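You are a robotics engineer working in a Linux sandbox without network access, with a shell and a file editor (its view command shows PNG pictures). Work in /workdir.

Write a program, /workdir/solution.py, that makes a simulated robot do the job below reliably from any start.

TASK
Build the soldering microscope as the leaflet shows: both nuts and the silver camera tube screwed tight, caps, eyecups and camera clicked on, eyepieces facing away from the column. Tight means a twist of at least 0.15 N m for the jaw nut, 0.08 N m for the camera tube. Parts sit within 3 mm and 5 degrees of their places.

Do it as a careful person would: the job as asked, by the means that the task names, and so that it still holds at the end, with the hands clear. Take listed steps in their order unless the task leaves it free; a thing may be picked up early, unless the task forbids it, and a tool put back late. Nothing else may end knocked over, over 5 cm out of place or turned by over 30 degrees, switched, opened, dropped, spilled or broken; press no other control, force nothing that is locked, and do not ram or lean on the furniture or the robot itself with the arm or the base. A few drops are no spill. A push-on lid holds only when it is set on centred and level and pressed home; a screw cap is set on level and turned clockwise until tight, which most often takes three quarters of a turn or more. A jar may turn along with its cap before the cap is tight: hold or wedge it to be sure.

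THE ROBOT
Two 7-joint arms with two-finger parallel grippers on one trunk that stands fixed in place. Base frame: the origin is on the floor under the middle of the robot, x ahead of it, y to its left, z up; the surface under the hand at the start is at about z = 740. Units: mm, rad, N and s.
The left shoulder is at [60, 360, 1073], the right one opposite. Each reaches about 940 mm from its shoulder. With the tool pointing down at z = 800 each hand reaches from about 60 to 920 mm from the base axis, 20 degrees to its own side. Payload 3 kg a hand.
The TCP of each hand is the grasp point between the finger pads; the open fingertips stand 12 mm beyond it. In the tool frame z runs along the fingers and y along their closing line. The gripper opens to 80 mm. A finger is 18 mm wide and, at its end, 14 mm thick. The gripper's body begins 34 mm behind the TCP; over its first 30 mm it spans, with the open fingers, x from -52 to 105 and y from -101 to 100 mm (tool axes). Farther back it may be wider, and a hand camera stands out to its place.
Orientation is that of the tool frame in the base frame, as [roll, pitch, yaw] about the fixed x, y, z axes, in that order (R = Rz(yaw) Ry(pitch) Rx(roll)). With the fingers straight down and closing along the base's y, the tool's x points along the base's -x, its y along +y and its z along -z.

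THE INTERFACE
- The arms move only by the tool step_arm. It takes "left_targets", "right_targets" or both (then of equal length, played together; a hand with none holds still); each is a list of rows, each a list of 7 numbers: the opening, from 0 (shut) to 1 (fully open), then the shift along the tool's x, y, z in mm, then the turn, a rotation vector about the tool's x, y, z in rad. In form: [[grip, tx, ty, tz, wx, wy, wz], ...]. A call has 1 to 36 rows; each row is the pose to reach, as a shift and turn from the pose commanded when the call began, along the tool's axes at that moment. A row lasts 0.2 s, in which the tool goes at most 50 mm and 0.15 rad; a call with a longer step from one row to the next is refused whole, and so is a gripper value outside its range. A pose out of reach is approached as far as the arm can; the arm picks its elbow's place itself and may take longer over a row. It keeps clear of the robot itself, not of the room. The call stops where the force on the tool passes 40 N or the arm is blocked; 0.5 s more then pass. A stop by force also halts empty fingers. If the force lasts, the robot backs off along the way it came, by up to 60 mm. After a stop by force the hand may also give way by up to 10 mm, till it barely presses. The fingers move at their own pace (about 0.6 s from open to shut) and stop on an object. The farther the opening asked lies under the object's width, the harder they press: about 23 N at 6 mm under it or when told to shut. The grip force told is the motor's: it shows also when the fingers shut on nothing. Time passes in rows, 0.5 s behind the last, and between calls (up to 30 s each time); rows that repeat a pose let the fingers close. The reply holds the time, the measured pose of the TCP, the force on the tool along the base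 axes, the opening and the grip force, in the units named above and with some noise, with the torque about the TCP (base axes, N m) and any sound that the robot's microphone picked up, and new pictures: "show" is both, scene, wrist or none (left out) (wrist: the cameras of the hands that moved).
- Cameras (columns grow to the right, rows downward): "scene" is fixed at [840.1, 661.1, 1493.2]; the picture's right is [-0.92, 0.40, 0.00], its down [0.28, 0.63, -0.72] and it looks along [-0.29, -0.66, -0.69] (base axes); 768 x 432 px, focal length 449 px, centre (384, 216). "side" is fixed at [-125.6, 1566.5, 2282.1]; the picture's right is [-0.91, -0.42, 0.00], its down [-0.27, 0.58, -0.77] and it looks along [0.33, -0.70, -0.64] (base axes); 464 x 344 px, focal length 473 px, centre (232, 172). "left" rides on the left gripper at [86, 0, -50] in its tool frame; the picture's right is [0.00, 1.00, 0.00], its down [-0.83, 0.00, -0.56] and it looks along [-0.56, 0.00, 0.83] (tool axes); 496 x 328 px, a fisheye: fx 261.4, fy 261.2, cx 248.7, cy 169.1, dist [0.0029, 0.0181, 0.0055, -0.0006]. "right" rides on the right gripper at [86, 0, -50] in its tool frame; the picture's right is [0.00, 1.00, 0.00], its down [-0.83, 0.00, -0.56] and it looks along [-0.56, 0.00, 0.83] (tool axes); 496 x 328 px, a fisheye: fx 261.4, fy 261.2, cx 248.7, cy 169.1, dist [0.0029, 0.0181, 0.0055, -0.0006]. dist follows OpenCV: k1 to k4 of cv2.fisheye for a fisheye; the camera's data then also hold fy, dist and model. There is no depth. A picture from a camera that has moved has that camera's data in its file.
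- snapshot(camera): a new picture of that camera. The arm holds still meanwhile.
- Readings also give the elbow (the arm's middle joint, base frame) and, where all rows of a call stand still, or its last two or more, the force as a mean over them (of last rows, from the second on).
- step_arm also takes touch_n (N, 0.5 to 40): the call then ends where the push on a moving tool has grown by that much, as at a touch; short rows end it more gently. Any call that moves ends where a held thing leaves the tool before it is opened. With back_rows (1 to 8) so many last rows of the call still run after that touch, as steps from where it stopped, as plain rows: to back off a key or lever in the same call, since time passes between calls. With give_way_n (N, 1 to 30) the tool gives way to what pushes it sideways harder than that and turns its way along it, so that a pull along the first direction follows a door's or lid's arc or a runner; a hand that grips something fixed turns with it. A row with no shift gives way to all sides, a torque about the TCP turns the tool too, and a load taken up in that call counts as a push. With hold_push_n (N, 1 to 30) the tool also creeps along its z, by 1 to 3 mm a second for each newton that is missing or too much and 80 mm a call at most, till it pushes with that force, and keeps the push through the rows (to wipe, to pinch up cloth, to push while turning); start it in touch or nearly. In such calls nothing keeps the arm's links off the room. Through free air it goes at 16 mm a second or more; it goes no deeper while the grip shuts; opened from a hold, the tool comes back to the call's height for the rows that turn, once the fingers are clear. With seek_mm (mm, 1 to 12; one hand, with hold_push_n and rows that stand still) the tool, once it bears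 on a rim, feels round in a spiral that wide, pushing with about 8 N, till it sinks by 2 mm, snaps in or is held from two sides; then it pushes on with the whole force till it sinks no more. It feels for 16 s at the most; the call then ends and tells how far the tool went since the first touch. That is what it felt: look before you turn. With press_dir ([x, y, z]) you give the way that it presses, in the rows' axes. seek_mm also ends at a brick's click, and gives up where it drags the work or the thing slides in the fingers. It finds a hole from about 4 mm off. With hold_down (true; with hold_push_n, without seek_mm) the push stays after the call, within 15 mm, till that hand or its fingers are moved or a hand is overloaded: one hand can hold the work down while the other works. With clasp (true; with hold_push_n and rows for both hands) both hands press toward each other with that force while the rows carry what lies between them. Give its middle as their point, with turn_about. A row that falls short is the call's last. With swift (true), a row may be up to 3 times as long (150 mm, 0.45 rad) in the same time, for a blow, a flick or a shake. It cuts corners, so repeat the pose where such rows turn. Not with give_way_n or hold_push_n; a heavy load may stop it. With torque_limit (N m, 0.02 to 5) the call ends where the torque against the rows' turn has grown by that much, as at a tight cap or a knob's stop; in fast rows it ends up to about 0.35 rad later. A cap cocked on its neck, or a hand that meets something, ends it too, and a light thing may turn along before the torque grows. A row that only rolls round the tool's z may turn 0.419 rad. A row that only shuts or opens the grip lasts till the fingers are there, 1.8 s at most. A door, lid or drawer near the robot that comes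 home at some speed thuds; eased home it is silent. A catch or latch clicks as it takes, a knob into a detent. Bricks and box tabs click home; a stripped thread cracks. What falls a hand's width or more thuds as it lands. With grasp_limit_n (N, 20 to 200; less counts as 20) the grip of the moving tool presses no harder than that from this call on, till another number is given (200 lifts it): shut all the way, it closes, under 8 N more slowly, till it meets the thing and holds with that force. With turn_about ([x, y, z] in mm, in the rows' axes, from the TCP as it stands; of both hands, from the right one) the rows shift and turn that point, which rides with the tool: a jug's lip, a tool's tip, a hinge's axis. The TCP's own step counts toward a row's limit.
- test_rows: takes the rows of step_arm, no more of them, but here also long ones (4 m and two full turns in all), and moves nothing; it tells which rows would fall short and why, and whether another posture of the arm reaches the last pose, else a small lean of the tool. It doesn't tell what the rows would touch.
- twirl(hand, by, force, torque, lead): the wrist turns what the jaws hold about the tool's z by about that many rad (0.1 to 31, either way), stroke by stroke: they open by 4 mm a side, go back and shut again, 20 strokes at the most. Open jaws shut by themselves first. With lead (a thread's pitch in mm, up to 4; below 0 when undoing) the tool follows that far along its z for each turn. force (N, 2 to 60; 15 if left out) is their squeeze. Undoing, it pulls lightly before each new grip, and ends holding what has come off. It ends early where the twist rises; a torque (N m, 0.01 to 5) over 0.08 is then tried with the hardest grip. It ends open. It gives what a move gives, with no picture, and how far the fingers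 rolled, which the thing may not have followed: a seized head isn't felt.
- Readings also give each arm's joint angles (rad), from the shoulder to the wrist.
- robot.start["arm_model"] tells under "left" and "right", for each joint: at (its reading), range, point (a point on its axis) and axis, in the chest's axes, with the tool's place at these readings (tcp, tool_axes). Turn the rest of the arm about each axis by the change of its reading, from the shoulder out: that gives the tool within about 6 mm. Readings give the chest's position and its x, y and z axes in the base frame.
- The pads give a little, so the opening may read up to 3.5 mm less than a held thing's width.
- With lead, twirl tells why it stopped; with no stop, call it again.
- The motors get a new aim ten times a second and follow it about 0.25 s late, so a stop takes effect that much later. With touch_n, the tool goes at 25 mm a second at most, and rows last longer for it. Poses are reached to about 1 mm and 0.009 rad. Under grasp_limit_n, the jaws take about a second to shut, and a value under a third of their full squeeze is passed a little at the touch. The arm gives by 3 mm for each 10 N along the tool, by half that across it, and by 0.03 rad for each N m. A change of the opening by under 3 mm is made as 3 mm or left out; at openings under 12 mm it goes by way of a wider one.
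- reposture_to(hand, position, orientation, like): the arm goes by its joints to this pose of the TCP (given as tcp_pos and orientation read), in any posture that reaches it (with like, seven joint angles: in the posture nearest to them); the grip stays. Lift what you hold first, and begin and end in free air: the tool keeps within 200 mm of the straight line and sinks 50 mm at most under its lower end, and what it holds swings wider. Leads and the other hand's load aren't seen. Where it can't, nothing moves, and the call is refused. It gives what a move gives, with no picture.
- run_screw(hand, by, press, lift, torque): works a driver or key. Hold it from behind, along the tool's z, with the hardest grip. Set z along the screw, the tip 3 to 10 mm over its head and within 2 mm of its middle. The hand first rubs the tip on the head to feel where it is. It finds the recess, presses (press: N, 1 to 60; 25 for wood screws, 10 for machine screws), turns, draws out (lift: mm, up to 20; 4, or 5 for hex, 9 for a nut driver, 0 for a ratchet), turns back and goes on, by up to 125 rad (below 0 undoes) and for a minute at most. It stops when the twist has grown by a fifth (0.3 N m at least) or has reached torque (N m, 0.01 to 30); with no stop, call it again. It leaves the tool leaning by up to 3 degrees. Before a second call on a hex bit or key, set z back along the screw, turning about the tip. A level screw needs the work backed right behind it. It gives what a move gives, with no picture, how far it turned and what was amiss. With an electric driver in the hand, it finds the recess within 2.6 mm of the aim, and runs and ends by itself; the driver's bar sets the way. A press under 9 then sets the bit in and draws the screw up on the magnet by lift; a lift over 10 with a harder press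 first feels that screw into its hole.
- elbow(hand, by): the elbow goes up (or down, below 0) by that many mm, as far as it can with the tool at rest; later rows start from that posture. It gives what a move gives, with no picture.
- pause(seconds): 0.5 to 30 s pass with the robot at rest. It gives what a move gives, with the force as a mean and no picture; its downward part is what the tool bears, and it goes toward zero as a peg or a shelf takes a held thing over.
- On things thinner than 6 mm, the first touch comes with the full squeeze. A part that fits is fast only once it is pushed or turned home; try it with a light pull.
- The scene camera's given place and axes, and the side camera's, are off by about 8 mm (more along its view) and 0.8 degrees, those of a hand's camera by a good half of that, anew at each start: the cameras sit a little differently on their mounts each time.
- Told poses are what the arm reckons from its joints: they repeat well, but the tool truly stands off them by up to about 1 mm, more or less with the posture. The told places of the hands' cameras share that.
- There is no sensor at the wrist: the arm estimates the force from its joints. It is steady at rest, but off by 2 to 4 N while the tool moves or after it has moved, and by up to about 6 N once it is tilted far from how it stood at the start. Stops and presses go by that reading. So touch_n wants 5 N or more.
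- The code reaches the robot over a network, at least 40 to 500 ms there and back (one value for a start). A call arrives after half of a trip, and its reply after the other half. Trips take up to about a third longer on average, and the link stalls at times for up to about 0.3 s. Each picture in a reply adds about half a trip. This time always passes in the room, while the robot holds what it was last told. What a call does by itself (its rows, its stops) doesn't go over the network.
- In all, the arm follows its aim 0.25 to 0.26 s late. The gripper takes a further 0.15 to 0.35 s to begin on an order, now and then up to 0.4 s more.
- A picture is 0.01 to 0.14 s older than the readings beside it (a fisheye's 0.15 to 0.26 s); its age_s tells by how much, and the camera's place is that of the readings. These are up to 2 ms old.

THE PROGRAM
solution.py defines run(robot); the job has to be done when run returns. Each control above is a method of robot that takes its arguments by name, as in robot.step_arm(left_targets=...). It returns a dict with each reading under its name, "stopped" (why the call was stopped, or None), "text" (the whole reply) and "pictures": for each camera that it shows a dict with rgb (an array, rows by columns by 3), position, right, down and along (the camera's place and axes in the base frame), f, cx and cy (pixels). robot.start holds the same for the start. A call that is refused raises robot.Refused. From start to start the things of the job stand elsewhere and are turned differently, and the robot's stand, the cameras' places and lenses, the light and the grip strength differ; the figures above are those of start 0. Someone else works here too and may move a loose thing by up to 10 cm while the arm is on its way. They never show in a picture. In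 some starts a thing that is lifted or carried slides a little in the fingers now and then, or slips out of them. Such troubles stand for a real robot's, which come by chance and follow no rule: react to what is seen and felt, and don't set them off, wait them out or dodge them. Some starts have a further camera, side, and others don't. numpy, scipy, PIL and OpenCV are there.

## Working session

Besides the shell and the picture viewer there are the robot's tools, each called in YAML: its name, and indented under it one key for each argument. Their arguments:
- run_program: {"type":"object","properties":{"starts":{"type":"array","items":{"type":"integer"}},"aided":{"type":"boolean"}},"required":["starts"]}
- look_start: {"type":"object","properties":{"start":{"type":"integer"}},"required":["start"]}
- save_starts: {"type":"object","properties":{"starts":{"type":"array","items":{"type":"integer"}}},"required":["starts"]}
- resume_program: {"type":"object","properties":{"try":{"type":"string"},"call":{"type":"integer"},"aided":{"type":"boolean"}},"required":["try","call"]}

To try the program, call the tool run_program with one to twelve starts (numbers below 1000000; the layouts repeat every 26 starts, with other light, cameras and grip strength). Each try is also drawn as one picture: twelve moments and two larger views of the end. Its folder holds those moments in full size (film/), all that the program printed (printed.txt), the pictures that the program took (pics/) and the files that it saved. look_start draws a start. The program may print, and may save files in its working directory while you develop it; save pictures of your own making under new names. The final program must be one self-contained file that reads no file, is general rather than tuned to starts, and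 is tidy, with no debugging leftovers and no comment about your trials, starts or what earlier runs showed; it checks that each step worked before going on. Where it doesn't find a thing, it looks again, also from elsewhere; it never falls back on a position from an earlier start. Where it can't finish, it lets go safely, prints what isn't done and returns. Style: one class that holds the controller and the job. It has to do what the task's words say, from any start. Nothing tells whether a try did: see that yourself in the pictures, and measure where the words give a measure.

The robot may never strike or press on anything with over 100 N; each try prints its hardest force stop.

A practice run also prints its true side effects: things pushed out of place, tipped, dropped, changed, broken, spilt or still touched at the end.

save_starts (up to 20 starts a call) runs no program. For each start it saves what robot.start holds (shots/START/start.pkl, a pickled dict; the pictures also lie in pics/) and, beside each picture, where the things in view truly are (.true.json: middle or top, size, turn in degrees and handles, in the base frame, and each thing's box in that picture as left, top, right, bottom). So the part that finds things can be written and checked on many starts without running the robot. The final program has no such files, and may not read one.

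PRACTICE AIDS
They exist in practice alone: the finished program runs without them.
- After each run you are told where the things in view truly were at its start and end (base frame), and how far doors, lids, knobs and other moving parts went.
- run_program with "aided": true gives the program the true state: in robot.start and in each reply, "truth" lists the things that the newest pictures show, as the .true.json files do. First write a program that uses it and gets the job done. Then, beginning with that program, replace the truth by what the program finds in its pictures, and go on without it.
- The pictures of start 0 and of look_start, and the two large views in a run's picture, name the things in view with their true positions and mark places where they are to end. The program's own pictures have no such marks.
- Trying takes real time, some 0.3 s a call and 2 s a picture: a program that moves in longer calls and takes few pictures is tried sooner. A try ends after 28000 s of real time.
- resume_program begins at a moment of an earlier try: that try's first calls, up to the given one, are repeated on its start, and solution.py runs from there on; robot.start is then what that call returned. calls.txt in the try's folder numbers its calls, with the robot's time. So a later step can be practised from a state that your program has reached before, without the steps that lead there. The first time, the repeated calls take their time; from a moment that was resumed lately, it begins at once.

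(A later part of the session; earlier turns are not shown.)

```bash
cd /workdir && cat dev/c0_head.py dev/c1_kin.py dev/c4_hand.py dev/c5_parts.py
```

```text
"""Builds the soldering microscope with two arms, guided by the hand cameras."""

from contextlib import suppress
from itertools import product
from types import SimpleNamespace

import cv2
import numpy as np
from scipy import ndimage
from scipy.sparse import csgraph
from scipy.spatial.transform import Rotation
from scipy.stats import qmc

PI = np.pi
DEG = PI / 180
TABLE_Z = 740.0
HANDS = ("left", "right")


# ---------------------------------------------------------------- poses

def pose(x=0.0, y=0.0, z=0.0, yaw=0.0, pitch=0.0, roll=0.0):
    """A 4 x 4 pose with R = Rz(yaw) Ry(pitch) Rx(roll)."""
    cy, sy, cp, sp = np.cos(yaw), np.sin(yaw), np.cos(pitch), np.sin(pitch)
    cr, sr = np.cos(roll), np.sin(roll)
    return np.array([[cy * cp, cy * sp * sr - sy * cr, cy * sp * cr + sy * sr, x],
                     [sy * cp, sy * sp * sr + cy * cr, sy * sp * cr - cy * sr, y],
                     [-sp, cp * sr, cp * cr, z],
                     [0.0, 0.0, 0.0, 1.0]])


def inverse(T):
    out = np.eye(4)
    out[:3, :3] = T[:3, :3].T
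    out[:3, 3] = -T[:3, :3].T @ T[:3, 3]
    return out


def rigid(T):
    """The nearest pose with square unit axes."""
    u, _, vt = np.linalg.svd(T[:3, :3])
    out = np.array(T, float)
    out[:3, :3] = u @ vt
    return out


def frame(axes, origin):
    return rigid(np.vstack([np.c_[np.transpose(axes), origin], [0, 0, 0, 1]]))


def apply(T, points):
    return np.asarray(points, float) @ T[:3, :3].T + T[:3, 3]


def from_twist(twist):
    """The pose for a shift and a rotation vector."""
    T = np.eye(4)
    T[:3, :3] = Rotation.from_rotvec(twist[3:]).as_matrix()
    T[:3, 3] = twist[:3]
    return T


def to_twist(T):
    return np.r_[T[:3, 3], Rotation.from_matrix(T[:3, :3]).as_rotvec()]


def shifted(T, shift):
    """The pose moved along the base axes."""
    out = T.copy()
    out[:3, 3] += shift
    return out


def unit(v):
    v = np.asarray(v, float)
    return v / (np.linalg.norm(v, axis=-1, keepdims=True) + 1e-12)


def dot(a, b):
    return (a * b).sum(-1)


def wrap(angle, period=2 * PI):
    return (angle + period / 2) % period - period / 2


def heading(T):
    return np.arctan2(T[1, 0], T[0, 0])


def angle_between(a, b):
    return np.arccos(np.clip(dot(unit(a), unit(b)), -1, 1))


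TOOL_DOWN = pose(pitch=PI)


# ---------------------------------------------------------------- arm kinematics

def read_arm(model, chest):
    """The joint axes and the tool of one arm in the base frame."""
    return SimpleNamespace(at=np.array(model["at"]), limits=np.array(model["range"]),
                           point=np.add(model["point"], chest), axis=unit(model["axis"]),
                           tool=frame(model["tool_axes"], np.add(model["tcp"], chest)))


def turn_matrices(axis, angles):
    K = np.cross(np.eye(3), axis)
    angles = np.asarray(angles)[..., None, None]
    return np.eye(3) + np.sin(angles) * K + (1 - np.cos(angles)) * (K @ K)


def rotate(R, v):
    return (R @ np.asarray(v)[..., None])[..., 0]


def turn_between(axis, a, b):
    """The angle about the axis that takes a to b."""
    return np.arctan2(np.cross(a, b) @ axis, dot(a, b) - (a @ axis) * (b @ axis))


def two_turns(first, second, a, b, sign):
    """Angles with turn(first) turn(second) a = b, or nan where there are none."""
    k = first @ second
    alpha = (k * (a @ second) - b @ first) / (k * k - 1)
    beta = (k * (b @ first) - a @ second) / (k * k - 1)
    square = (dot(a, a) - alpha ** 2 - beta ** 2 - 2 * alpha * beta * k) / (1 - k * k)
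    gamma = sign * np.sqrt(np.where(square >= 0, square, np.nan))
    mid = alpha[:, None] * first + beta[:, None] * second + gamma[:, None] * np.cross(first, second)
    return turn_between(first, mid, b), turn_between(second, a, mid)


def arm_postures(arm, T, step=0.03):
    """All joint angles that reach the tool pose, sampled along the last joint."""
    axis, shoulder, wrist = arm.axis, arm.point[0], arm.point[4]
    G = T @ inverse(arm.tool)
    a7 = np.arange(*arm.limits[6], step) - arm.at[6]
    back7 = turn_matrices(axis[6], -a7)
    R6 = G[:3, :3] @ back7
    wrist_now = apply(G, rotate(back7, wrist - arm.point[6]) + arm.point[6])
    u, v = wrist - arm.point[3], shoulder - arm.point[3]
    u, v = u - axis[3] * (u @ axis[3]), v - axis[3] * (v @ axis[3])
    cosine = (u @ u + v @ v - dot(wrist_now - shoulder, wrist_now - shoulder)) / (
        2 * np.linalg.norm(u) * np.linalg.norm(v))
    near = np.flatnonzero(abs(cosine) < 1)
    pick = np.tile(near, 4)
    signs = np.repeat([[1, 1], [1, -1], [-1, 1], [-1, -1]], len(near), axis=0)
    folded = turn_between(axis[3], u, v)
    a4 = folded - np.sign(folded) * np.arccos(cosine[pick])
    R4 = turn_matrices(axis[3], a4)
    before = rotate(R6[pick].transpose(0, 2, 1), shoulder - wrist_now[pick])
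    after = rotate(R4.transpose(0, 2, 1), shoulder - arm.point[3]) + arm.point[3] - wrist
    a5, a6 = two_turns(axis[4], axis[5], before, after, signs[:, 0])
    R3 = R6[pick] @ (R4 @ turn_matrices(axis[4], a5) @ turn_matrices(axis[5], a6)).transpose(0, 2, 1)
    a1, a2 = two_turns(axis[0], axis[1], np.tile(axis[2], (len(pick), 1)), R3 @ axis[2], signs[:, 1])
    rest = (turn_matrices(axis[0], a1) @ turn_matrices(axis[1], a2)).transpose(0, 2, 1) @ R3
    a3 = turn_between(axis[2], axis[1], rest @ axis[1])
    q = np.stack([a1, a2, a3, a4, a5, a6, a7[pick]], 1) + arm.at
    q = arm.limits.mean(1) + wrap(q - arm.limits.mean(1))
    return q[((q > arm.limits[:, 0]) & (q < arm.limits[:, 1])).all(1)]


def arm_links(arm, q):
    """Points and axes of the joints, and the tool poses, for rows of joint angles."""
    q = np.atleast_2d(q)
    R, t = np.tile(np.eye(3), (len(q), 1, 1)), np.zeros((len(q), 3))
    points, axes = [], []
    for j in range(7):
        points.append(R @ arm.point[j] + t)
        axes.append(R @ arm.axis[j])
        R = R @ turn_matrices(arm.axis[j], q[:, j] - arm.at[j])
        t = points[-1] - R @ arm.point[j]
    tools = np.tile(np.eye(4), (len(q), 1, 1))
    tools[:, :3, :3] = R @ arm.tool[:3, :3]
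    tools[:, :3, 3] = R @ arm.tool[:3, 3] + t
    return np.stack(points, 1), np.stack(axes, 1), tools



# ---------------------------------------------------------------- the robot's body

def hand_solids(opening):
    """The fingers and the gripper's body in the tool frame."""
    parts = [solid("unknown", (40, 204), -64, -34)]
    for side in (-1, 1):
        parts += [solid("unknown", (18.5, 14.5), -8, 12, pose(0, side * (opening / 2 + 7.25))),
                  solid("unknown", (20, 19), -21, -8, pose(0, side * (opening / 2 + 12.5))),
                  solid("unknown", (22, 19), -34, -21, pose(0, side * (opening / 2 + 18)))]
    return join(*parts)


def surface_points(solids, spacing):
    points = []
    for s in solids:
        runs = [np.linspace(-1, 1, int(np.ceil(2 * half / spacing)) + 1) for half in s["half"]]
        grid = np.stack(np.meshgrid(*runs), -1).reshape(-1, 3)
        grid = grid[abs(grid).max(1) > 0.999]
        if s["round"]:
            grid[:, :2] = unit(grid[:, :2]) * abs(grid[:, :2]).max(1, keepdims=True)
        points.append(apply(s["T"], grid * s["half"]))
    return np.vstack(points)


WRIST_POINTS = np.vstack([
    surface_points(join(solid("unknown", (62, 204), -105, -64), solid("unknown", 50, -150, -105),
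                        solid("unknown", (45, 12), -100, -72, pose(50))), 22),
    surface_points(join(solid("unknown", (33, 36), -82, -45, pose(-36)),
                        solid("unknown", (40, 30), -86, -47, pose(89))), 12)])


def hand_points(opening):
    """Points all over the gripper and its camera, the body's first and the fingers' second."""
    solids = hand_solids(opening)
    return np.vstack([WRIST_POINTS, surface_points(solids[:1], 12)]), surface_points(solids[1:], 9)


BALL_RADII = np.array([85, 80, 80, 75, 70, 55, 55, 65, 60, 75])


def arm_balls(arm, q):
    """The centres of balls that cover the links, from the upper arm down, and the tool poses."""
    points, axes, tools = arm_links(arm, q)
    shoulder, elbow, wrist = points[:, 0], points[:, 3], points[:, 4]
    fore, flange = wrist - elbow, tools[:, :3, 3] - 160 * tools[:, :3, 2]
    centres = [(shoulder + elbow) / 2, elbow - 40 * axes[:, 3], elbow + 40 * axes[:, 3],
               elbow + 0.3 * fore, elbow + 0.6 * fore, wrist - 70 * axes[:, 5],
               wrist + 70 * axes[:, 5], wrist, flange - 70 * tools[:, :3, 2], flange]
    return np.stack(centres, 1), tools


# ---------------------------------------------------------------- the kit

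SIDES = (-1, 1)
EYE_TUBES = [pose(-47.5, 31 * side, 116, pitch=-35 * DEG) for side in SIDES]
FOOT, TOP, FLANK = (0, 0, -1), (0, 0, 1), (1, 0, 0)

SHAPES = {
    "base": join(
        solid("cream", (240, 170), 0, 17), solid("cream", (230, 160), 17, 20, drawn=False),
        solid("cream", (44.2, 44.2), 20, 70, pose(85), (21.3, 21.3)),
        *[solid("metal", 2.8, 20, 27.7, pose(-25, 68 * side)) for side in SIDES]),
    "holder": join(
        solid("blue", (153.7, 51.7), 0, 11.9), solid("blue", (63.5, 22), 11.9, 17.8),
        *[join(solid("blue", (28, 34.7), 11.9, 19.8, pose(45.75 * side)),
               solid("blue", (38.6, 3.6), 11.9, 21.5, pose(40.45 * side, 19.15)),
               solid("blue", (38.6, 3.6), 11.9, 21.5, pose(40.45 * side, -19.15)),
               solid("metal", 3.0, 19.8, 35.5, pose(47 * side)),
               solid("black", 3.2, 11.9, 12, pose(68 * side))) for side in SIDES]),
    "board": join(solid("green", (61.8, 33.9), 0, 1.7), solid("metal", (24, 34), 1.7, 4.1)),
    "tray": join(
        solid("cyan", (61.4, 59.6), 0, 3),
        *[solid("cyan", (5.3, 53.3), 3, 11.9, pose(19 * side)) for side in SIDES]),
    "jaw": join(
        solid("metal", (23.7, 33.9), 0, 10, pose(-0.2)),
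        solid("metal", (10.8, 33.9), -0.5, 0, pose(15.85, 0, 6.6, pitch=39 * DEG)),
        solid("black", 3.3, 10, 10.1)),
    "nut": join(solid("black", 7.0, 0, 4, drawn=False), solid("black", 11.8, 4, 14, bore=3.1)),
    "column": solid("metal", (20, 20), 0, 200),
    "block": solid("foam", (64, 64), 0, 35, bore=(24.5, 24.5)),
    "sleeve": solid("black", 18.1, 0, 70, bore=14.4),
    "arm": join(
        solid("cream", (40.2, 40.2), 0, 58, bore=(22, 22)),
        solid("cream", (35.5, 35.7), 0.5, 43.5, pose(-37.85)),
        solid("cream", (25, 31.8), 0, 14.6, pose(-68.1)),
        solid("cream", 35.1, 0, 15.9, pose(-110), 27.1),
        *[solid("black", 13.6, 22, 36, pose(-39, 0, 28, roll=side * PI / 2)) for side in SIDES]),
    "cap": solid("black", (27.6, 27.6), 0, 16),
    "ring": join(solid("white", 26.1, 0, 26.2, bore=21.2), solid("white", 29.7, 26.2, 36.5, bore=21.2)),
    "lens": join(
        solid("black", 20.1, 0, 18.2), solid("black", 25.8, 18.2, 29, bore=16.15),
        solid("red", 25.85, 21.3, 24.4, bore=25.0)),
    "head": join(
        solid("black", 15.5, 0, 22, drawn=False), solid("cream", 27.8, 22, 66.5),
        solid("black", 28.65, 36.4, 52.3), solid("cream", (64, 49.8), 64.4, 96.1, pose(5.1)),
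        solid("metal", 8.9, 96.1, 96.5, pose(19.1)), solid("metal", 5.5, 96.5, 103, pose(19.1), drawn=False),
        *[join(solid("black", 14.8, -21.8, 0, tube, 12.3), solid("cream", 17.05, -49, -21.8, tube))
          for tube in EYE_TUBES]),
    "stand": solid("foam", 42.0, 0, 24, bore=18.0),
    "tube": join(
        solid("metal", 13.4, 0, 34.1), solid("black", 9.25, -0.2, 0),
        solid("black", 8.8, 34.1, 34.3), solid("black", 4.3, 40.7, 40.9),
        *[solid("black", 8.45 - 0.68 * k, 34.3 + k, 35.3 + k, drawn=False) for k in range(6)]),
    "camera": join(
        solid("black", 14.2, 0, 8.2, drawn=False), solid("red", 21.85, 8.2, 35.3),
        solid("black", 15.9, 37.3, 37.5)),
    "eyepiece": join(
        solid("metal", 11.2, 0, 19.2), solid("black", 14.55, 19.2, 40),
        solid("black", 11.85, 40, 46.8), solid("glass", 8.8, 46.8, 47)),
    "cup": join(
        solid("black", 15.9, 0, 10, bore=12.6), solid("black", 17.9, 10, 13.9, bore=12.6),
        solid("black", 17.9, 13.9, 16.7, bore=17.8)),
    "leaflet": join(solid("white", (2, 420), 0, 297, pose(1, pitch=29 * DEG)),
                    solid("unknown", (300, 400), 0, 12, pose(160), drawn=False)),
}


def part(count, turns, rest=np.eye(4), rack=None, alike=1):
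    """How many there are, in how many turns it is the same (0 if round), how it lies ready on the
    bench and on what, and in how many turns it might be mistaken for itself."""
    return SimpleNamespace(count=count, turns=turns, rest=rest, rack=rack, alike=alike)


KIT = {
    "base": part(1, 1, alike=2), "leaflet": part(1, 1, alike=2), "holder": part(1, 2),
    "arm": part(1, 1), "head": part(1, 1, pose(z=4), "stand"), "column": part(1, 4, pose(z=5), "block"),
    "board": part(1, 2, pose(z=12), "tray", 4), "ring": part(1, 0), "lens": part(1, 0),
    "camera": part(1, 0), "sleeve": part(1, 0), "eyepiece": part(2, 0), "cup": part(2, 0),
    "cap": part(1, 4), "nut": part(2, 0), "jaw": part(2, 1, alike=4),
    "tube": part(1, 0, pose(-17, 0, 13.4, pitch=PI / 2), alike=2),
}


def ready_shape(kind):
    """A part as it lies ready on the bench, with its rack."""
    entry = KIT[kind]
    return join(placed(SHAPES[kind], entry.rest), *([SHAPES[entry.rack]] if entry.rack else []))


def lie(kind, down=None):
    """A part on the bench: ready, or fallen so that this direction of its own points down."""
    entry = KIT[kind]
    if down is None:
        return SimpleNamespace(shape=ready_shape(kind), rest=entry.rest, rack=entry.rack, down=None,
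                               turns=entry.turns or int(entry.alike > 1), alike=entry.alike)
    rest = pose(pitch=angle_between(down, FOOT)) @ pose(yaw=-np.arctan2(down[1], down[0]))
    points = apply(rest, surface_points(SHAPES[kind], 4))
    rest = shifted(rest, -np.r_[(points.min(0) + points.max(0))[:2] / 2, points[:, 2].min()])
    shape = placed(SHAPES[kind], rest)
    shape["drawn"] = True
    turns, alike = (entry.turns, entry.alike) if down in (FOOT, TOP) else (1, 2)
    return SimpleNamespace(shape=shape, rest=rest, rack=None, down=down, turns=turns, alike=alike)


def solids_of(thing):
    return placed(SHAPES[thing.kind], thing.T)


def symmetries(kind):
    count = KIT[kind].turns or 24
    return [pose(yaw=2 * PI * k / count) for k in range(count)]


def grips(width, z, floor, x=0.0, yaw=0.0, tilts=(0, 15, -15, 30, -30, 45, 60), cost=0.0):
    """Ways to hold a part of that width at (x, z), the fingertips staying above a floor.

    The tool leans about its closing line by each tilt; above 0 that raises the camera.
    """
    found = []
    for tilt in np.array(tilts) * DEG:
        height = max(z, floor + 12 * np.cos(tilt) + 9.3 * abs(np.sin(tilt)))
        T = pose(x, 0, height, yaw) @ TOOL_DOWN @ pose(pitch=tilt)
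        found.append(SimpleNamespace(T=T, width=width, tilt=tilt, cost=cost, skew=0.0))
    return found


def both_ways(*place, yaw=0.0, **options):
    return grips(*place, yaw=yaw, **options) + grips(*place, yaw=yaw + PI, **options)


def or_askew(square):
    """A light part may also be taken askew: the pads then turn it square."""
    return square + [SimpleNamespace(**vars(grip) | {"cost": 2.0, "skew": skew})
                     for grip in square for skew in (-0.2, 0.2)]


def end_to_end(length):
    """Ways to hold a round part that lies on its side by its two ends."""
    return [SimpleNamespace(T=pose(4.5, 0, length / 2, pitch=-PI / 2) @ pose(yaw=side * PI / 2),
                            width=length, tilt=0.0, cost=1.5, skew=0.0) for side in SIDES]


GRIPS = {
    "holder": (both_ways(51.7, 0, 1.5, 22) + both_ways(41.9, 0, 13, 31, cost=0.3)
               + both_ways(51.7, 0, 1.5, 46, cost=0.6)),
    "board": grips(33.9, 0, -4.2),
    "jaw": or_askew(both_ways(33.9, 0, 2.8)),
    "nut": grips(23.6, 0, 1.8),
    "column": grips(20, 183, 0),
    "sleeve": grips(36.2, 58, 0, tilts=(0, 30, 45, 70, 80, 90)),
    "arm": both_ways(40.2, 53, 0) + both_ways(31.8, 0, 1.5, -66, cost=0.5),
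    "cap": or_askew(grips(27.6, 0, 1.8)),
    "ring": grips(59.1, 0, 27.3),
    "lens": grips(51.7, 0, 19.8),
    "head": both_ways(54, 85, 0, 8),
    "tube": (grips(26.8, 27, 0, tilts=(0, 15, -15, 30, -30))
             + grips(26.8, 21, 0, 3.5, tilts=(45, 60, 75, 90, 105, 120))
             + grips(26.8, 21, 0, -3.5, tilts=(-45, -60, -75, -90)) + end_to_end(40.9)
             + grips(26.8, 24, 0, 11, tilts=(60,), cost=2.0) + grips(26.8, 11, 0, 11, tilts=(120,), cost=2.0)),
    "camera": grips(43.7, 27, 0),
    "eyepiece": grips(29.1, 34, 0),
    "cup": grips(35.9, 0, 3.0) + grips(35.9, 20, 0, tilts=(52,)),
}



def all_round(width, z, x=0.0, yaws=(0.0,)):
    """Ways to hold a part at (x, z) from every side, with the pads' middle or nearer their tips."""
    return [SimpleNamespace(T=pose(x, 0, z, yaw) @ TOOL_DOWN @ pose(pitch=tilt) @ pose(z=-back),
                            width=width, tilt=tilt, cost=back / 6, skew=0.0)
            for yaw, tilt, back in product(yaws, np.arange(-165, 181, 15) * DEG, (0, 5, 9))]


# The directions that may point down once a part has fallen, and further ways to hold it then.
FALLS = {
    "holder": ([], []),
    "board": ([FOOT], all_round(33.9, 3.8)),
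    "jaw": ([(-1, 0, 0), TOP], all_round(33.9, 5, yaws=(0, PI))),
    "nut": ([FLANK, TOP], all_round(23.6, 9)),
    "column": ([FLANK, FOOT], all_round(20, 115)),
    "sleeve": ([FLANK], all_round(36.2, 42)),
    "arm": ([(-0.31, 0, 0.95), (0.1, 0.84, -0.53), (0.1, -0.84, -0.53)], all_round(31.8, 7, -66, (0, PI))),
    "cap": ([FLANK, TOP], all_round(27.6, 9)),
    "ring": ([(0.99, 0, -0.14), TOP], all_round(59.1, 32) + all_round(52.2, 15)),
    "lens": ([(0.95, 0, -0.3), TOP], all_round(51.7, 25)),
    "head": ([(-0.94, 0, -0.35), (0.34, 0.92, -0.19), (0.34, -0.92, -0.19), (0.98, 0, -0.21), FOOT],
             all_round(54, 80, 8, (0, PI)) + all_round(57, 46, yaws=np.arange(12) * PI / 6)),
    "tube": ([FOOT], []),
    "camera": ([FLANK, (0.73, 0, -0.68), TOP], all_round(43.7, 23)),
    "eyepiece": ([FLANK, TOP], all_round(29.1, 31) + all_round(22.4, 7)),
    "cup": ([(0.98, 0, -0.2), TOP], all_round(35.9, 13)),
}


SQUAT = ("jaw", "nut", "cap", "ring", "lens", "camera", "cup")


def grips_for(thing):
    return GRIPS[thing.kind] + (FALLS[thing.kind][1] if thing.down else [])


def grasp_poses(thing, skew=0.0):
    """The poses of a part that are all the same to a grip. A round part on its side is taken level."""
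    T = thing.T @ pose(yaw=skew)
    if not KIT[thing.kind].turns and abs(T[2, 2]) < 0.9:
        T = T @ pose(yaw=np.arctan2(T[2, 1], T[2, 0]))
    return [T @ turn for turn in symmetries(thing.kind)]


def leaning(kind, T, lean):
    """The pose on the bench tipped about the part's own y, with its lowest point as low as before."""
    points, tipped = surface_points(SHAPES[kind], 8), T @ pose(pitch=lean)
    return shifted(tipped, UP * (apply(T, points)[:, 2].min() - apply(tipped, points)[:, 2].min()))


# Ways to set the fingertips on top of a part.
PUSHES = {kind: grips(width, 0, top, tilts=(0, 15, -15, 30, 52))
          for kind, width, top in (("cap", -8, 16), ("camera", 2, 37.5), ("cup", 12, 16.6))}


def step(name, support, seat, lead, thread=0.0, torque=0.0, click=False):
    """A part goes to a seat on its support along its own z. It meets the support lead mm before
    the seat. Over the last mm of thread it is screwed, till it takes that torque."""
    return SimpleNamespace(name=name, kind=name.split()[-1], support=support, seat=seat, lead=lead,
                           thread=thread, torque=torque, click=click)


STEPS = [
    step("holder", "base", pose(-25, 0, 20, PI / 2), 8),
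    step("board", "holder", pose(z=17.8), 4),
    step("first jaw", "holder", pose(-47, 0, 19.8), 15.7),
    step("second jaw", "holder", pose(47, 0, 19.8, PI), 15.7),
    step("first nut", "holder", pose(-47, 0, 29.8), 5.7, thread=5.7, torque=0.15),
    step("second nut", "holder", pose(47, 0, 29.8), 5.7, thread=5.7, torque=0.15),
    step("column", "base", pose(85, 0, 20), 50),
    step("sleeve", "column", pose(z=50), 150),
    step("arm", "column", pose(z=120), 80),
    step("cap", "column", pose(z=188), 12, click=True),
    step("ring", "arm", pose(-110, 0, -10.3), 26.2),
    step("lens", "ring", pose(z=18.8), 18.2),
    step("head", "lens", pose(z=7), 22),
    step("tube", "head", pose(19.1, 0, 96.1), 7, thread=3.0, torque=0.08),
    step("camera", "tube", pose(z=34.1), 7, click=True),
    step("first eyepiece", "head", EYE_TUBES[0] @ pose(z=-19.2), 19.2),
    step("second eyepiece", "head", EYE_TUBES[1] @ pose(z=-19.2), 19.2),
    step("first cup", "first eyepiece", pose(z=40), 6.8, click=True),
    step("second cup", "second eyepiece", pose(z=40), 6.8, click=True),
]


def microscope(base):
    """The solids of the base at this pose and of each step's part on it."""
    poses = {"base": base}
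    for entry in STEPS:
        poses[entry.name] = poses[entry.support] @ entry.seat
    return [placed(SHAPES[name.split()[-1]], T) for name, T in poses.items()]


# ---------------------------------------------------------------- the room

FULLY_OPEN = 80.0
PLATE_TOP = 20
UP = np.array([0.0, 0.0, 1.0])
BENCH = solid("bench", (3000, 3000), TABLE_Z - 100, TABLE_Z, drawn=False)


def keep_out(x0, x1, y0, y1, height):
    return solid("unknown", (x1 - x0, y1 - y0), 0, height, pose((x0 + x1) / 2, (y0 + y1) / 2), drawn=False)


def layer(height):
    """The space over the bench up to a height."""
    return placed(keep_out(200, 1700, -1500, 1500, height), pose(z=TABLE_Z))


UNSEEN_ROOM = join(BENCH, layer(245), placed(keep_out(-1500, 1500, -640, -540, 1300), pose(z=TABLE_Z)))

# The walls and the other work on the bench, from the bench's near right corner.
SURROUNDINGS = join(keep_out(-1000, 2000, -110, -5, 1300), keep_out(705, 800, -100, 2000, 1300),
                    keep_out(330, 700, 1085, 2000, 400), keep_out(0, 330, 1095, 2000, 30))
```

```bash
cd /workdir && cat dev/c8_plan.py dev/j1_core.py dev/j2_see.py
```

```text
# ---------------------------------------------------------------- postures

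def posture_costs(arm, Q):
    """How awkward postures are: near a joint's stop, stretched, or with the elbow out or down."""
    points, axes, _ = arm_links(arm, Q)
    room = np.minimum(Q - arm.limits[:, 0], arm.limits[:, 1] - Q)
    return (12 * (np.maximum(0.45 - room, 0) ** 2).sum(1) + 6 * np.maximum(1.15 - Q[:, 3], 0) ** 2
            + 2 * axes[:, 3, 2] ** 2 + 0.05 * (Q[:, [2, 4]] ** 2).sum(1)
            + 3 * (points[:, 3, 2] < points[:, 4, 2] - 150))


def link_clearance(arm, Q, scene):
    """The least gap between the links and the scene or the arm's own pedestal, and the tool poses."""
    centres, tools = arm_balls(arm, Q)
    gaps = (distances(scene, centres) - BALL_RADII).min(1)
    own = (distances(arm.pedestal, centres[:, 5:]) - BALL_RADII[5:]).min(1)
    return np.minimum(gaps, own + 15), tools


def carried_clearance(points, tools, scene):
    """The least gap between the scene and points that ride with the tool, for each tool pose."""
    return distances(scene, points @ tools[:, :3, :3].transpose(0, 2, 1) + tools[:, None, :3, 3]).min(1)


def straight_legs(arm, start, end):
    """Postures that split a joint move so that the tool keeps near a straight line on each leg."""
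    share = np.linspace(0, 1, 9)[:, None]
    path = arm_links(arm, start + share * (end - start))[2][:, :3, 3]
    bulge = np.linalg.norm(path - path[0] - share * (path[-1] - path[0]), axis=1).max()
    if bulge < 130 and path[:, 2].min() > min(path[0, 2], path[-1, 2]) - 30:
        return [end]
    middle = (start + end) / 2
    return straight_legs(arm, start, middle) + straight_legs(arm, middle, end)


def shortest_way(lengths):
    """The nodes from the first to the second of a graph (0 is no link), or none."""
    before = csgraph.dijkstra(lengths, indices=1, return_predecessors=True)[1]
    way = [0] if before[0] >= 0 else []
    while way and way[-1] != 1:
        way.append(int(before[way[-1]]))
    return way


def aimed_tool(mount, eye, bearing, slant):
    """The tool pose that has its camera at the eye, looking along a bearing at a slant from below."""
    camera = pose(*eye, bearing) @ pose(pitch=-slant) @ pose(yaw=PI / 2, roll=PI)
    return camera @ inverse(mount)


def opening_for(grip):
    return min(grip.width + 2 * JAW_PLAY, FULLY_OPEN)


def parking_pose(arm):
    return pose(330, 20 + 390 * arm.side, 1300) @ TOOL_DOWN


# Places of a hand camera over the left half of the bench: x, y, bearing and slant in degrees.
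OVERVIEW = [(330, 330, 0, 15), (330, 90, 0, 15), (480, 60, -30, 5), (470, 200, -80, 12),
            (660, 90, 15, 28), (640, 330, 0, 28), (640, 260, 85, 15), (430, 290, 45, 18)]

# Bearings and slants in degrees from which the left camera sees the base to be calibrated.
CALIBRATION = [(-90, 35), (-20, 10), (-20, 48), (60, 35)]

HOVER = 70.0    # How far over a grasp or a seat's mouth the hand looks first.
JAW_PLAY = 5.0    # The gap between each open finger and the part.
SQUEEZE = 8.0    # How far under a part's width the fingers are told to shut.
GIVE = 0.3    # By how many mm the arm gives for each newton.
MOST_AWKWARD = 9.0    # The highest cost of a grasp that is still used.


# ---------------------------------------------------------------- the controller and the job

class MicroscopeBuilder:
    """Drives the two arms and builds the microscope. A step that goes wrong raises RuntimeError."""

    def __init__(self, robot):
        self.robot = robot
        self.now, self.sounds = dict(robot.start), []
        self.arms, self.aim, self.opening, self.mount = {}, {}, {}, {}
        for hand in HANDS:
            arm = read_arm(robot.start["arm_model"][hand], robot.start["chest position"])
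            arm.pedestal = solid("unknown", 90, 600, 1170, pose(*arm.point[0][:2]))
            arm.side = np.sign(arm.point[0][1])
            self.arms[hand] = arm
            self.aim[hand] = self.tool(hand)
            self.opening[hand] = FULLY_OPEN
            self.mount[hand] = inverse(self.tool(hand)) @ camera_pose(robot.start["pictures"][hand])
        self.held, self.stance = dict.fromkeys(HANDS), dict.fromkeys(HANDS)
        self.things, self.built, self.hints, self.lost = [], {}, {kind: [] for kind in KIT}, set()
        self.room, self.bounds = UNSEEN_ROOM, None
        self.chance = np.random.default_rng(0)

    # ------------------------------------------------------------ readings and plain moves

    def call(self, control, **options):
        try:
            reply = getattr(self.robot, control)(**options)
        except self.robot.Refused as refusal:
            raise RuntimeError(f"{control} was refused: {refusal}") from refusal
        self.now.update(reply)
        self.sounds += [line for line in reply["text"].splitlines() if line.startswith("heard")]
        return reply

    def tool(self, hand):
        return pose(*self.now[hand + "_tcp_pos"], *self.now[hand + "_orientation"][::-1])

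    def joints(self, hand):
        return np.array(self.now[hand + "_joint angles"], float)

    def glide(self, hand, goal=None, opening=None, step=40.0, rest=0, **options):
        """Sets the fingers, then moves the tool straight by so many mm a row. Tells whether it got there.

        Only a move that feels its way may stop short.
        """
        goal = self.aim[hand] if goal is None else goal
        wait = opening is not None
        if wait:
            self.opening[hand] = float(np.clip(opening, 0, FULLY_OPEN))
        while True:
            way = to_twist(inverse(self.aim[hand]) @ goal)
            turn = 0.06 if "torque_limit" in options else 0.41 if abs(way[:5]).max() < 1e-6 else 0.12
            count = max(1, int(np.ceil(max(np.linalg.norm(way[:3]) / step, np.linalg.norm(way[3:]) / turn))))
            shares = np.minimum(np.arange(1 - wait, count + rest + 1) / count, 1)
            rows = [[self.opening[hand] / FULLY_OPEN, *(way * share).tolist()] for share in shares[:36]]
            reply = self.call("step_arm", **{hand + "_targets": rows}, **options)
            self.aim[hand] = rigid(self.aim[hand] @ from_twist(rows[-1][1:]))
            short = reply["stopped"] or "out of reach" in reply["text"]
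            if short or "hold_push_n" in options:
                self.aim[hand] = self.tool(hand)
                if "left the tool" in reply["text"] or not options.keys() & {"touch_n", "hold_push_n", "torque_limit"}:
                    raise RuntimeError(f"the {hand} hand stopped short: {reply['stopped'] or 'out of reach'}")
                return not short
            if len(shares) <= 36:
                return True
            wait = False

    def look(self, hand, goal=None):
        """Moves there and takes a picture with that hand's camera."""
        self.glide(hand, goal, rest=2, show="wrist")
        picture = self.now["pictures"].get(hand) or self.call("snapshot", camera=hand)["pictures"][hand]
        tool = self.tool(hand)
        view = make_view(picture, tool @ self.mount[hand], hand,
                         placed(hand_solids(self.now[hand + "_grip_width"]), tool))
        view.tool = tool
        return view

    # ------------------------------------------------------------ moves through the room

    def scene(self, *without):
        """The solids of the room and of all things that are not in a hand."""
        skip = [*without, *self.held.values()]
        return join(self.room, *[solids_of(t) for t in self.things if not any(t is s for s in skip)])

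    def obstacles(self, hand):
        """The scene, the other arm, and the space in which parts that are missing may stand."""
        other = HANDS[hand == "left"]
        centres = arm_balls(self.arms[other], self.joints(other))[0][0]
        return join(self.scene(), self.arms[other].pedestal, solid("unknown", 115, -110, 15, self.tool(other)),
                    *[solid("unknown", 0.9 * r, -r, r, pose(*c)) for c, r in zip(centres, BALL_RADII)],
                    *[layer(tops(ready_shape(kind)).max()) for kind in GRIPS if self.missing(kind)])

    def riding_points(self, hand):
        """Points on the hand and on what it holds, in the tool frame."""
        points = list(hand_points(self.now[hand + "_grip_width"]))
        if self.held[hand]:
            points.append(apply(self.held[hand].in_hand, surface_points(SHAPES[self.held[hand].kind], 14)))
        return np.vstack(points)

    def posture(self, hand, T, scene, near=None, pull=0.03):
        """The cost and the joint angles of the best posture at a tool pose."""
        arm = self.arms[hand]
        Q = arm_postures(arm, T)
        if not len(Q):
            return np.inf, None
        near = self.joints(hand) if near is None else near
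        costs = posture_costs(arm, Q) + pull * ((Q - near) ** 2).sum(1)
        best = np.argsort(costs)[:60]
        gaps = link_clearance(arm, Q[best], scene)[0]
        costs = np.where(gaps > 5, costs[best] + (np.maximum(55 - gaps, 0) / 30) ** 2, np.inf)
        return costs.min(), Q[best[costs.argmin()]]

    def lifted_postures(self, hand, q, scene):
        """Postures like this one, with the tool higher up and drawn in."""
        arm = self.arms[hand]
        T, found = arm_links(arm, q)[2][0], []
        inward = np.r_[unit(arm.point[0][:2] - T[:2, 3]), 0]
        for height in (900, 990, 1080, 1170, 1260):
            for draw in (0, 50, 120) if height > T[2, 3] + 30 else ():
                cost, lifted = self.posture(hand, shifted(T, inward * draw + UP * (height - T[2, 3])), scene, q, 1.0)
                if cost < 5:
                    found.append(lifted)
                    break
        return found

    def stray_postures(self, hand, start, goal, scene, count):
        """Postures somewhere between two others, with the tool at chance places over the bench."""
        arm, found = self.arms[hand], []
        for share in self.chance.random(count):
            near = start + share * (goal - start)
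            T = pose(yaw=self.chance.normal(0, 0.4)) @ arm_links(arm, near)[2][0]
            T[:3, 3] = self.chance.uniform((250, -400, 950), (700, 400, 1330))
            cost, q = self.posture(hand, T, scene, near, 0.3)
            if cost < 6:
                found.append(q)
        return found

    def nearby_postures(self, hand, q, scene, count):
        """Postures like this one, with the tool at chance places round about."""
        T = arm_links(self.arms[hand], q)[2][0]
        shifts = np.c_[self.chance.normal(0, 70, (count, 2)), self.chance.uniform(0, 150, count)]
        found = [self.posture(hand, shifted(T, shift), scene, q, 1.0) for shift in shifts]
        return [near for cost, near in found if cost < 6]

    def route(self, hand, goal):
        """Postures by which the arm gets to the goal posture, clear of everything."""
        arm, points, start = self.arms[hand], self.riding_points(hand), self.joints(hand)
        scene = self.obstacles(hand)

        def gaps(Q):
            links, tools = link_clearance(arm, Q, scene)
            return np.minimum(links, carried_clearance(points, tools, join(scene, arm.pedestal))), tools[:, :3, 3]

        def clear(a, b):
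            along, path = gaps(np.linspace(a, b, 3 + int(abs(b - a).max() / 0.05)))
            wanted = np.minimum(*[along[end] - 3 + 0.25 * np.linalg.norm(path - path[end], axis=1) for end in (0, -1)])
            return (along >= np.minimum(wanted, 28)).all()

        if clear(start, goal):
            return [goal]
        nodes, tried = [start, goal], {(0, 1): False}
        more = self.lifted_postures(hand, start, scene) + self.lifted_postures(hand, goal, scene)
        for _ in range(6):
            nodes += [q for q in more if gaps(q)[0][0] > 18]
            lengths = np.linalg.norm(np.array(nodes)[:, None] - nodes, axis=2) + 0.3
            while True:
                for (i, j), is_clear in tried.items():
                    if not is_clear:
                        lengths[i, j] = lengths[j, i] = 0
                way = shortest_way(lengths)
                untried = [leg for leg in map(tuple, map(sorted, zip(way, way[1:]))) if leg not in tried]
                if not untried:
                    break
                tried[untried[0]] = clear(*[nodes[k] for k in untried[0]])
            if way:
                return [nodes[k] for k in way[1:]]
            more = (self.stray_postures(hand, start, goal, scene, 16)
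                    + self.nearby_postures(hand, start, scene, 8) + self.nearby_postures(hand, goal, scene, 8))
        raise RuntimeError(f"no clear way for the {hand} arm")

    def swing(self, hand, q, T, splits=3):
        """Moves an arm by its joints. With a load a long move may be refused, and is then halved."""
        angles = Rotation.from_matrix(T[:3, :3]).as_euler("xyz")
        try:
            reply = self.call("reposture_to", hand=hand, position=T[:3, 3].tolist(),
                              orientation=angles.tolist(), like=q.tolist())
        except RuntimeError:
            if not splits:
                return self.glide(hand, T)
            middle = (self.joints(hand) + q) / 2
            self.swing(hand, middle, arm_links(self.arms[hand], middle)[2][0], splits - 1)
            return self.swing(hand, q, T, splits - 1)
        self.aim[hand] = self.tool(hand) if reply["stopped"] else T
        if reply["stopped"]:
            raise RuntimeError(f"the {hand} arm was stopped: {reply['stopped']}")

    def travel(self, hand, T, q=None):
        """Takes the tool to a pose in free air, round whatever is in the way."""
        arm = self.arms[hand]
        if q is None:
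            cost, q = self.posture(hand, T, self.obstacles(hand))
            if cost == np.inf:
                raise RuntimeError(f"the {hand} arm cannot reach there")
        for via in self.route(hand, q):
            self.stance[hand] = None
            for leg in straight_legs(arm, self.joints(hand), via):
                self.swing(hand, leg, T if leg is q else arm_links(arm, leg)[2][0])

    def park(self, hand):
        T = parking_pose(self.arms[hand])
        if np.linalg.norm(self.tool(hand)[:3, 3] - T[:3, 3]) > 20:
            self.travel(hand, T)

    def make_way(self, hand):
        self.park(HANDS[hand == "left"])

    def reach_for(self, stance):
        """Takes a hand to where its straight way to a grasp begins."""
        hand = stance.hand
        self.make_way(hand)
        self.travel(hand, stance.high, stance.q)
        self.stance[hand] = stance
        if not self.held[hand]:
            self.opening[hand] = opening_for(stance.grip)

    def back_off(self, hand):
        """Draws a hand back along that straight way."""
        stance = self.stance[hand]
        way = unit(stance.way)
        left = (stance.high[:3, 3] - self.aim[hand][:3, 3]) @ way
        if left > 20:
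            self.glide(hand, shifted(self.aim[hand], 15 * way), step=5)
        if left > 3:
            self.glide(hand, shifted(self.aim[hand], (stance.high[:3, 3] - self.aim[hand][:3, 3]) @ way * way))

    # ------------------------------------------------------------ finding things

    def look_from(self, hand, point, bearing, slant, distance):
        """A picture of a point from the nearest clear place in that direction, if there is one."""
        self.make_way(hand)
        scene, points = self.obstacles(hand), self.riding_points(hand)
        back = -apply(pose(yaw=bearing, pitch=-slant), [0, 0, -1.0])
        for further in range(0, 240, 30):
            T = aimed_tool(self.mount[hand], point + back * (distance + further), bearing, slant)
            if carried_clearance(points, T[None], join(scene, self.arms[hand].pedestal))[0] > 30:
                cost, q = self.posture(hand, T, scene)
                if cost < 2.5:
                    self.travel(hand, T, q)
                    return [self.look(hand)]
        return []

    def overview(self, stray=0.0):
        """Pictures from high up that cover the bench, from places that stray so far from the usual."""
        views = []
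        for hand in HANDS:
            side = self.arms[hand].side
            for x, y, bearing, slant in OVERVIEW:
                eye = np.r_[[x, y * side] + self.chance.uniform(-stray, stray, 2), 1130]
                views += self.look_from(hand, eye, bearing * side * DEG, slant * DEG, 0)
        return views

    def look_about(self, point):
        """Close pictures of a place from several sides."""
        views = []
        for hand in sorted(HANDS, key=lambda hand: np.linalg.norm(self.arms[hand].point[0] - point)):
            ahead = np.arctan2(*(point - self.arms[hand].point[0])[1::-1])
            for turn, slant in ((-1.1, 0.5), (0, 0.15), (0, 0.7), (1.1, 0.5)) if len(views) < 3 else ():
                views += self.look_from(hand, point, ahead + turn, slant, 200)
        return views

    def calibrate(self, base, views):
        """Corrects each camera's mount, and the views, by how the base plate looks in them."""
        item = guess(SHAPES["base"], base.T, level_doubt(6, 0.04, 0.7))
        errors = fine_fit([item], views, self.scene(base), (5, 3, 1.5, 0.9), calibrate=True)
        base.T = item.T
        for hand in HANDS:
            self.mount[hand] = self.mount[hand] @ from_twist(errors[hand])
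        for view in views:
            view.T = view.tool @ self.mount[view.hand]

    def missing(self, kind):
        return KIT[kind].count - sum(thing.kind == kind for thing in self.things)

    def add(self, kind, T):
        """A thing has a support once it is built on. One that only sits there has a way to be lifted,
        and one that has fallen a direction that points down."""
        thing = SimpleNamespace(kind=kind, T=T, support=None, lift=None, fast=False, down=None)
        self.things.append(thing)
        return thing

    def forget(self, thing, place):
        """Takes a thing for missing, and notes where to look for it first."""
        self.things = [other for other in self.things if other is not thing]
        self.hints[thing.kind] = [np.r_[place[:2], TABLE_Z]]
        self.lost.add(thing.kind)

    def racks(self, kind):
        return [thing for thing in self.things if thing.kind == KIT[kind].rack]

    def find_base(self, views):
        """The base is found before the cameras are calibrated, so each trial fit calibrates them."""
        trials = []
        for T in likely_poses(SHAPES["base"], 1, views, self.bounds, {}, 3, self.room):
            for yaw in (0, PI):
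                trials.append(guess(SHAPES["base"], T @ pose(yaw=yaw), level_doubt(6, 0.04, 0.7)))
                fine_fit(trials[-1:], best_views(views, T[:3, 3], 8), BENCH, (4, 2, 1), calibrate=True)
        best = max(trials, key=lambda item: item.support, default=None)
        if best is None or best.support < FAINT:
            raise RuntimeError("the base is not found")
        return self.add("base", best.T)

    def candidates(self, kind, way, views, bounds, maps, count, floor=0):
        """Fits of a part that lies in a way at the likeliest places, each with the support for a
        pose that looks alike."""
        scene = self.scene(*self.racks(kind)) if way.rack else self.scene()
        doubt = level_doubt(4, 0.1 if way.turns else 1e-4, *((1.5, 0.04) if way.down else ()))
        doubt = [4, 15, 0.5, 1e-4, 0.02, 0.02] if kind == "leaflet" else doubt
        for T in likely_poses(way.shape, way.turns, views, bounds, maps, count, scene, floor):
            near = best_views(views, T[:3, 3] + 10 * UP, 6)
            poses = [T @ pose(yaw=2 * PI * k / way.alike) for k in range(max(1, way.alike // max(way.turns, 1)))]
            *rivals, best = sorted((fit(way.shape, turned, doubt, near, scene, turned) for turned in poses),
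                                   key=lambda item: item.support)
            best.kind, best.way, best.down, best.views = kind, way, way.down, near
            best.rank, best.rival = best.support, rivals[-1].support if rivals else 0.0
            yield best

    def lost_candidates(self, kind, views, bounds, maps):
        """Fits of a part that may have fallen over, off its rack, onto the base or against something."""
        items, scene = [], self.scene(*self.racks(kind))
        for down, floor in product([None, *FALLS[kind][0]], (0, PLATE_TOP)):
            items += self.candidates(kind, lie(kind, down), views, bounds, maps, 2 if floor else 4, floor)
        for item in items:
            halves = [placed(SHAPES[kind], item.way.rest), SHAPES[item.way.rack]] if item.way.rack else []
            for half, other in zip(halves, halves[::-1]):
                if fit(half, item.T, level_doubt(1, 0.02), item.views, join(scene, placed(other, item.T))).support < FAINT:
                    item.support = 0.0
        for item in sorted(items, key=evidence)[-3:]:
            if HINT < item.support < 0.55 and not item.way.rack:
                leaning = leaning_fit(item, item.views, self.scene())
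                if evidence(leaning) > 1.2 * evidence(item):
                    item.T, item.support, item.seen, item.down = leaning.T, leaning.support, leaning.seen, item.down or FOOT
        for item in items:
            item.rank, item.rival = evidence(item) * (0.92 if item.down else 1), 1.0
        return items

    def find(self, kinds, views, place=None):
        """Adds the missing things of these kinds that the views show clearly on the bench, all over
        it or round a place, and notes where others may lie."""
        bounds, maps, items, hints = np.array(self.bounds), {}, [], {kind: [] for kind in kinds}
        if place is not None:
            bounds = np.clip(np.repeat(place[:2], 2) + [-160, 160, -160, 160], bounds[[0, 0, 2, 2]], bounds[[1, 1, 3, 3]])
        for kind in filter(self.missing, kinds):
            items += (self.lost_candidates(kind, views, bounds, maps) if kind in self.lost
                      else self.candidates(kind, lie(kind), views, bounds, maps, 4 + 3 * KIT[kind].count))
        for item in sorted(items, key=lambda item: -item.rank):
            kind, spot = item.kind, np.r_[item.T[:2, 3], TABLE_Z]
            others = [thing for thing in self.things if thing.kind != item.way.rack]
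            points = apply(item.T, surface_points(item.shape[item.shape["drawn"]], 10))
            solids = join(*[solids_of(thing) for thing in others if thing.kind != "leaflet" or kind not in self.lost])
            if not self.missing(kind) or distances(solids, points).min() < (-7 if item.down else -4):
                continue
            close = place is not None and np.linalg.norm(spot - place) < 40
            if item.support > CLEAR and (close or kind == "leaflet" or item.rival < 0.85 * item.support):
                if kind in self.lost and hints[kind]:
                    continue
                self.things = others
                self.add(kind, item.T @ item.way.rest).down = item.down
                if item.way.rack:
                    self.add(item.way.rack, item.T)
            elif (item.support > (HINT if place is None else FAINT) and not close
                  and all(np.linalg.norm(spot - hint) > 30 for hint in hints[kind])):
                hints[kind].append(spot)
        for kind in kinds:
            self.hints[kind] = hints[kind][:3] + self.hints[kind]

    def search(self, kind):
        """Looks for the missing parts of a kind: where they may lie, and then all over the bench."""
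        for _ in range(16):
            if not self.missing(kind):
                self.hints[kind] = []
                return
            place = self.hints[kind].pop(0) if self.hints[kind] else None
            views = self.overview(40) if place is None else self.look_about(place)
            if views:
                self.find([kind], views, place)
        raise LookupError(f"a {kind} is not found")

    def account_for_parts(self):
        for kinds in SEARCH_ORDER:
            for kind in kinds:
                self.search(kind)

    def survey(self):
        """Finds the bench, the base and the parts, and calibrates the hand cameras on the way."""
        views = self.overview(0 if self.bounds is None else 40)
        corner = bench_corner(views)
        x, y = corner[:2, 3]
        self.bounds = (x + 12, x + 650, y + 15, y + 1180)
        self.room, self.things = join(BENCH, placed(SURROUNDINGS, corner)), []
        base = self.built["base"] = self.find_base(views)
        self.calibrate(base, views)
        self.find(SEARCH_ORDER[0], views)
        self.find(["leaflet"], views)
        for hand in HANDS[::-1]:
            for bearing, slant in CALIBRATION:
                views += self.look_from(hand, apply(base.T, [10, 0, 25]),
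                                        bearing * self.arms[hand].side * DEG, slant * DEG, 200)
        self.calibrate(base, views)
        for kinds in SEARCH_ORDER:
            self.find(kinds, views)
```

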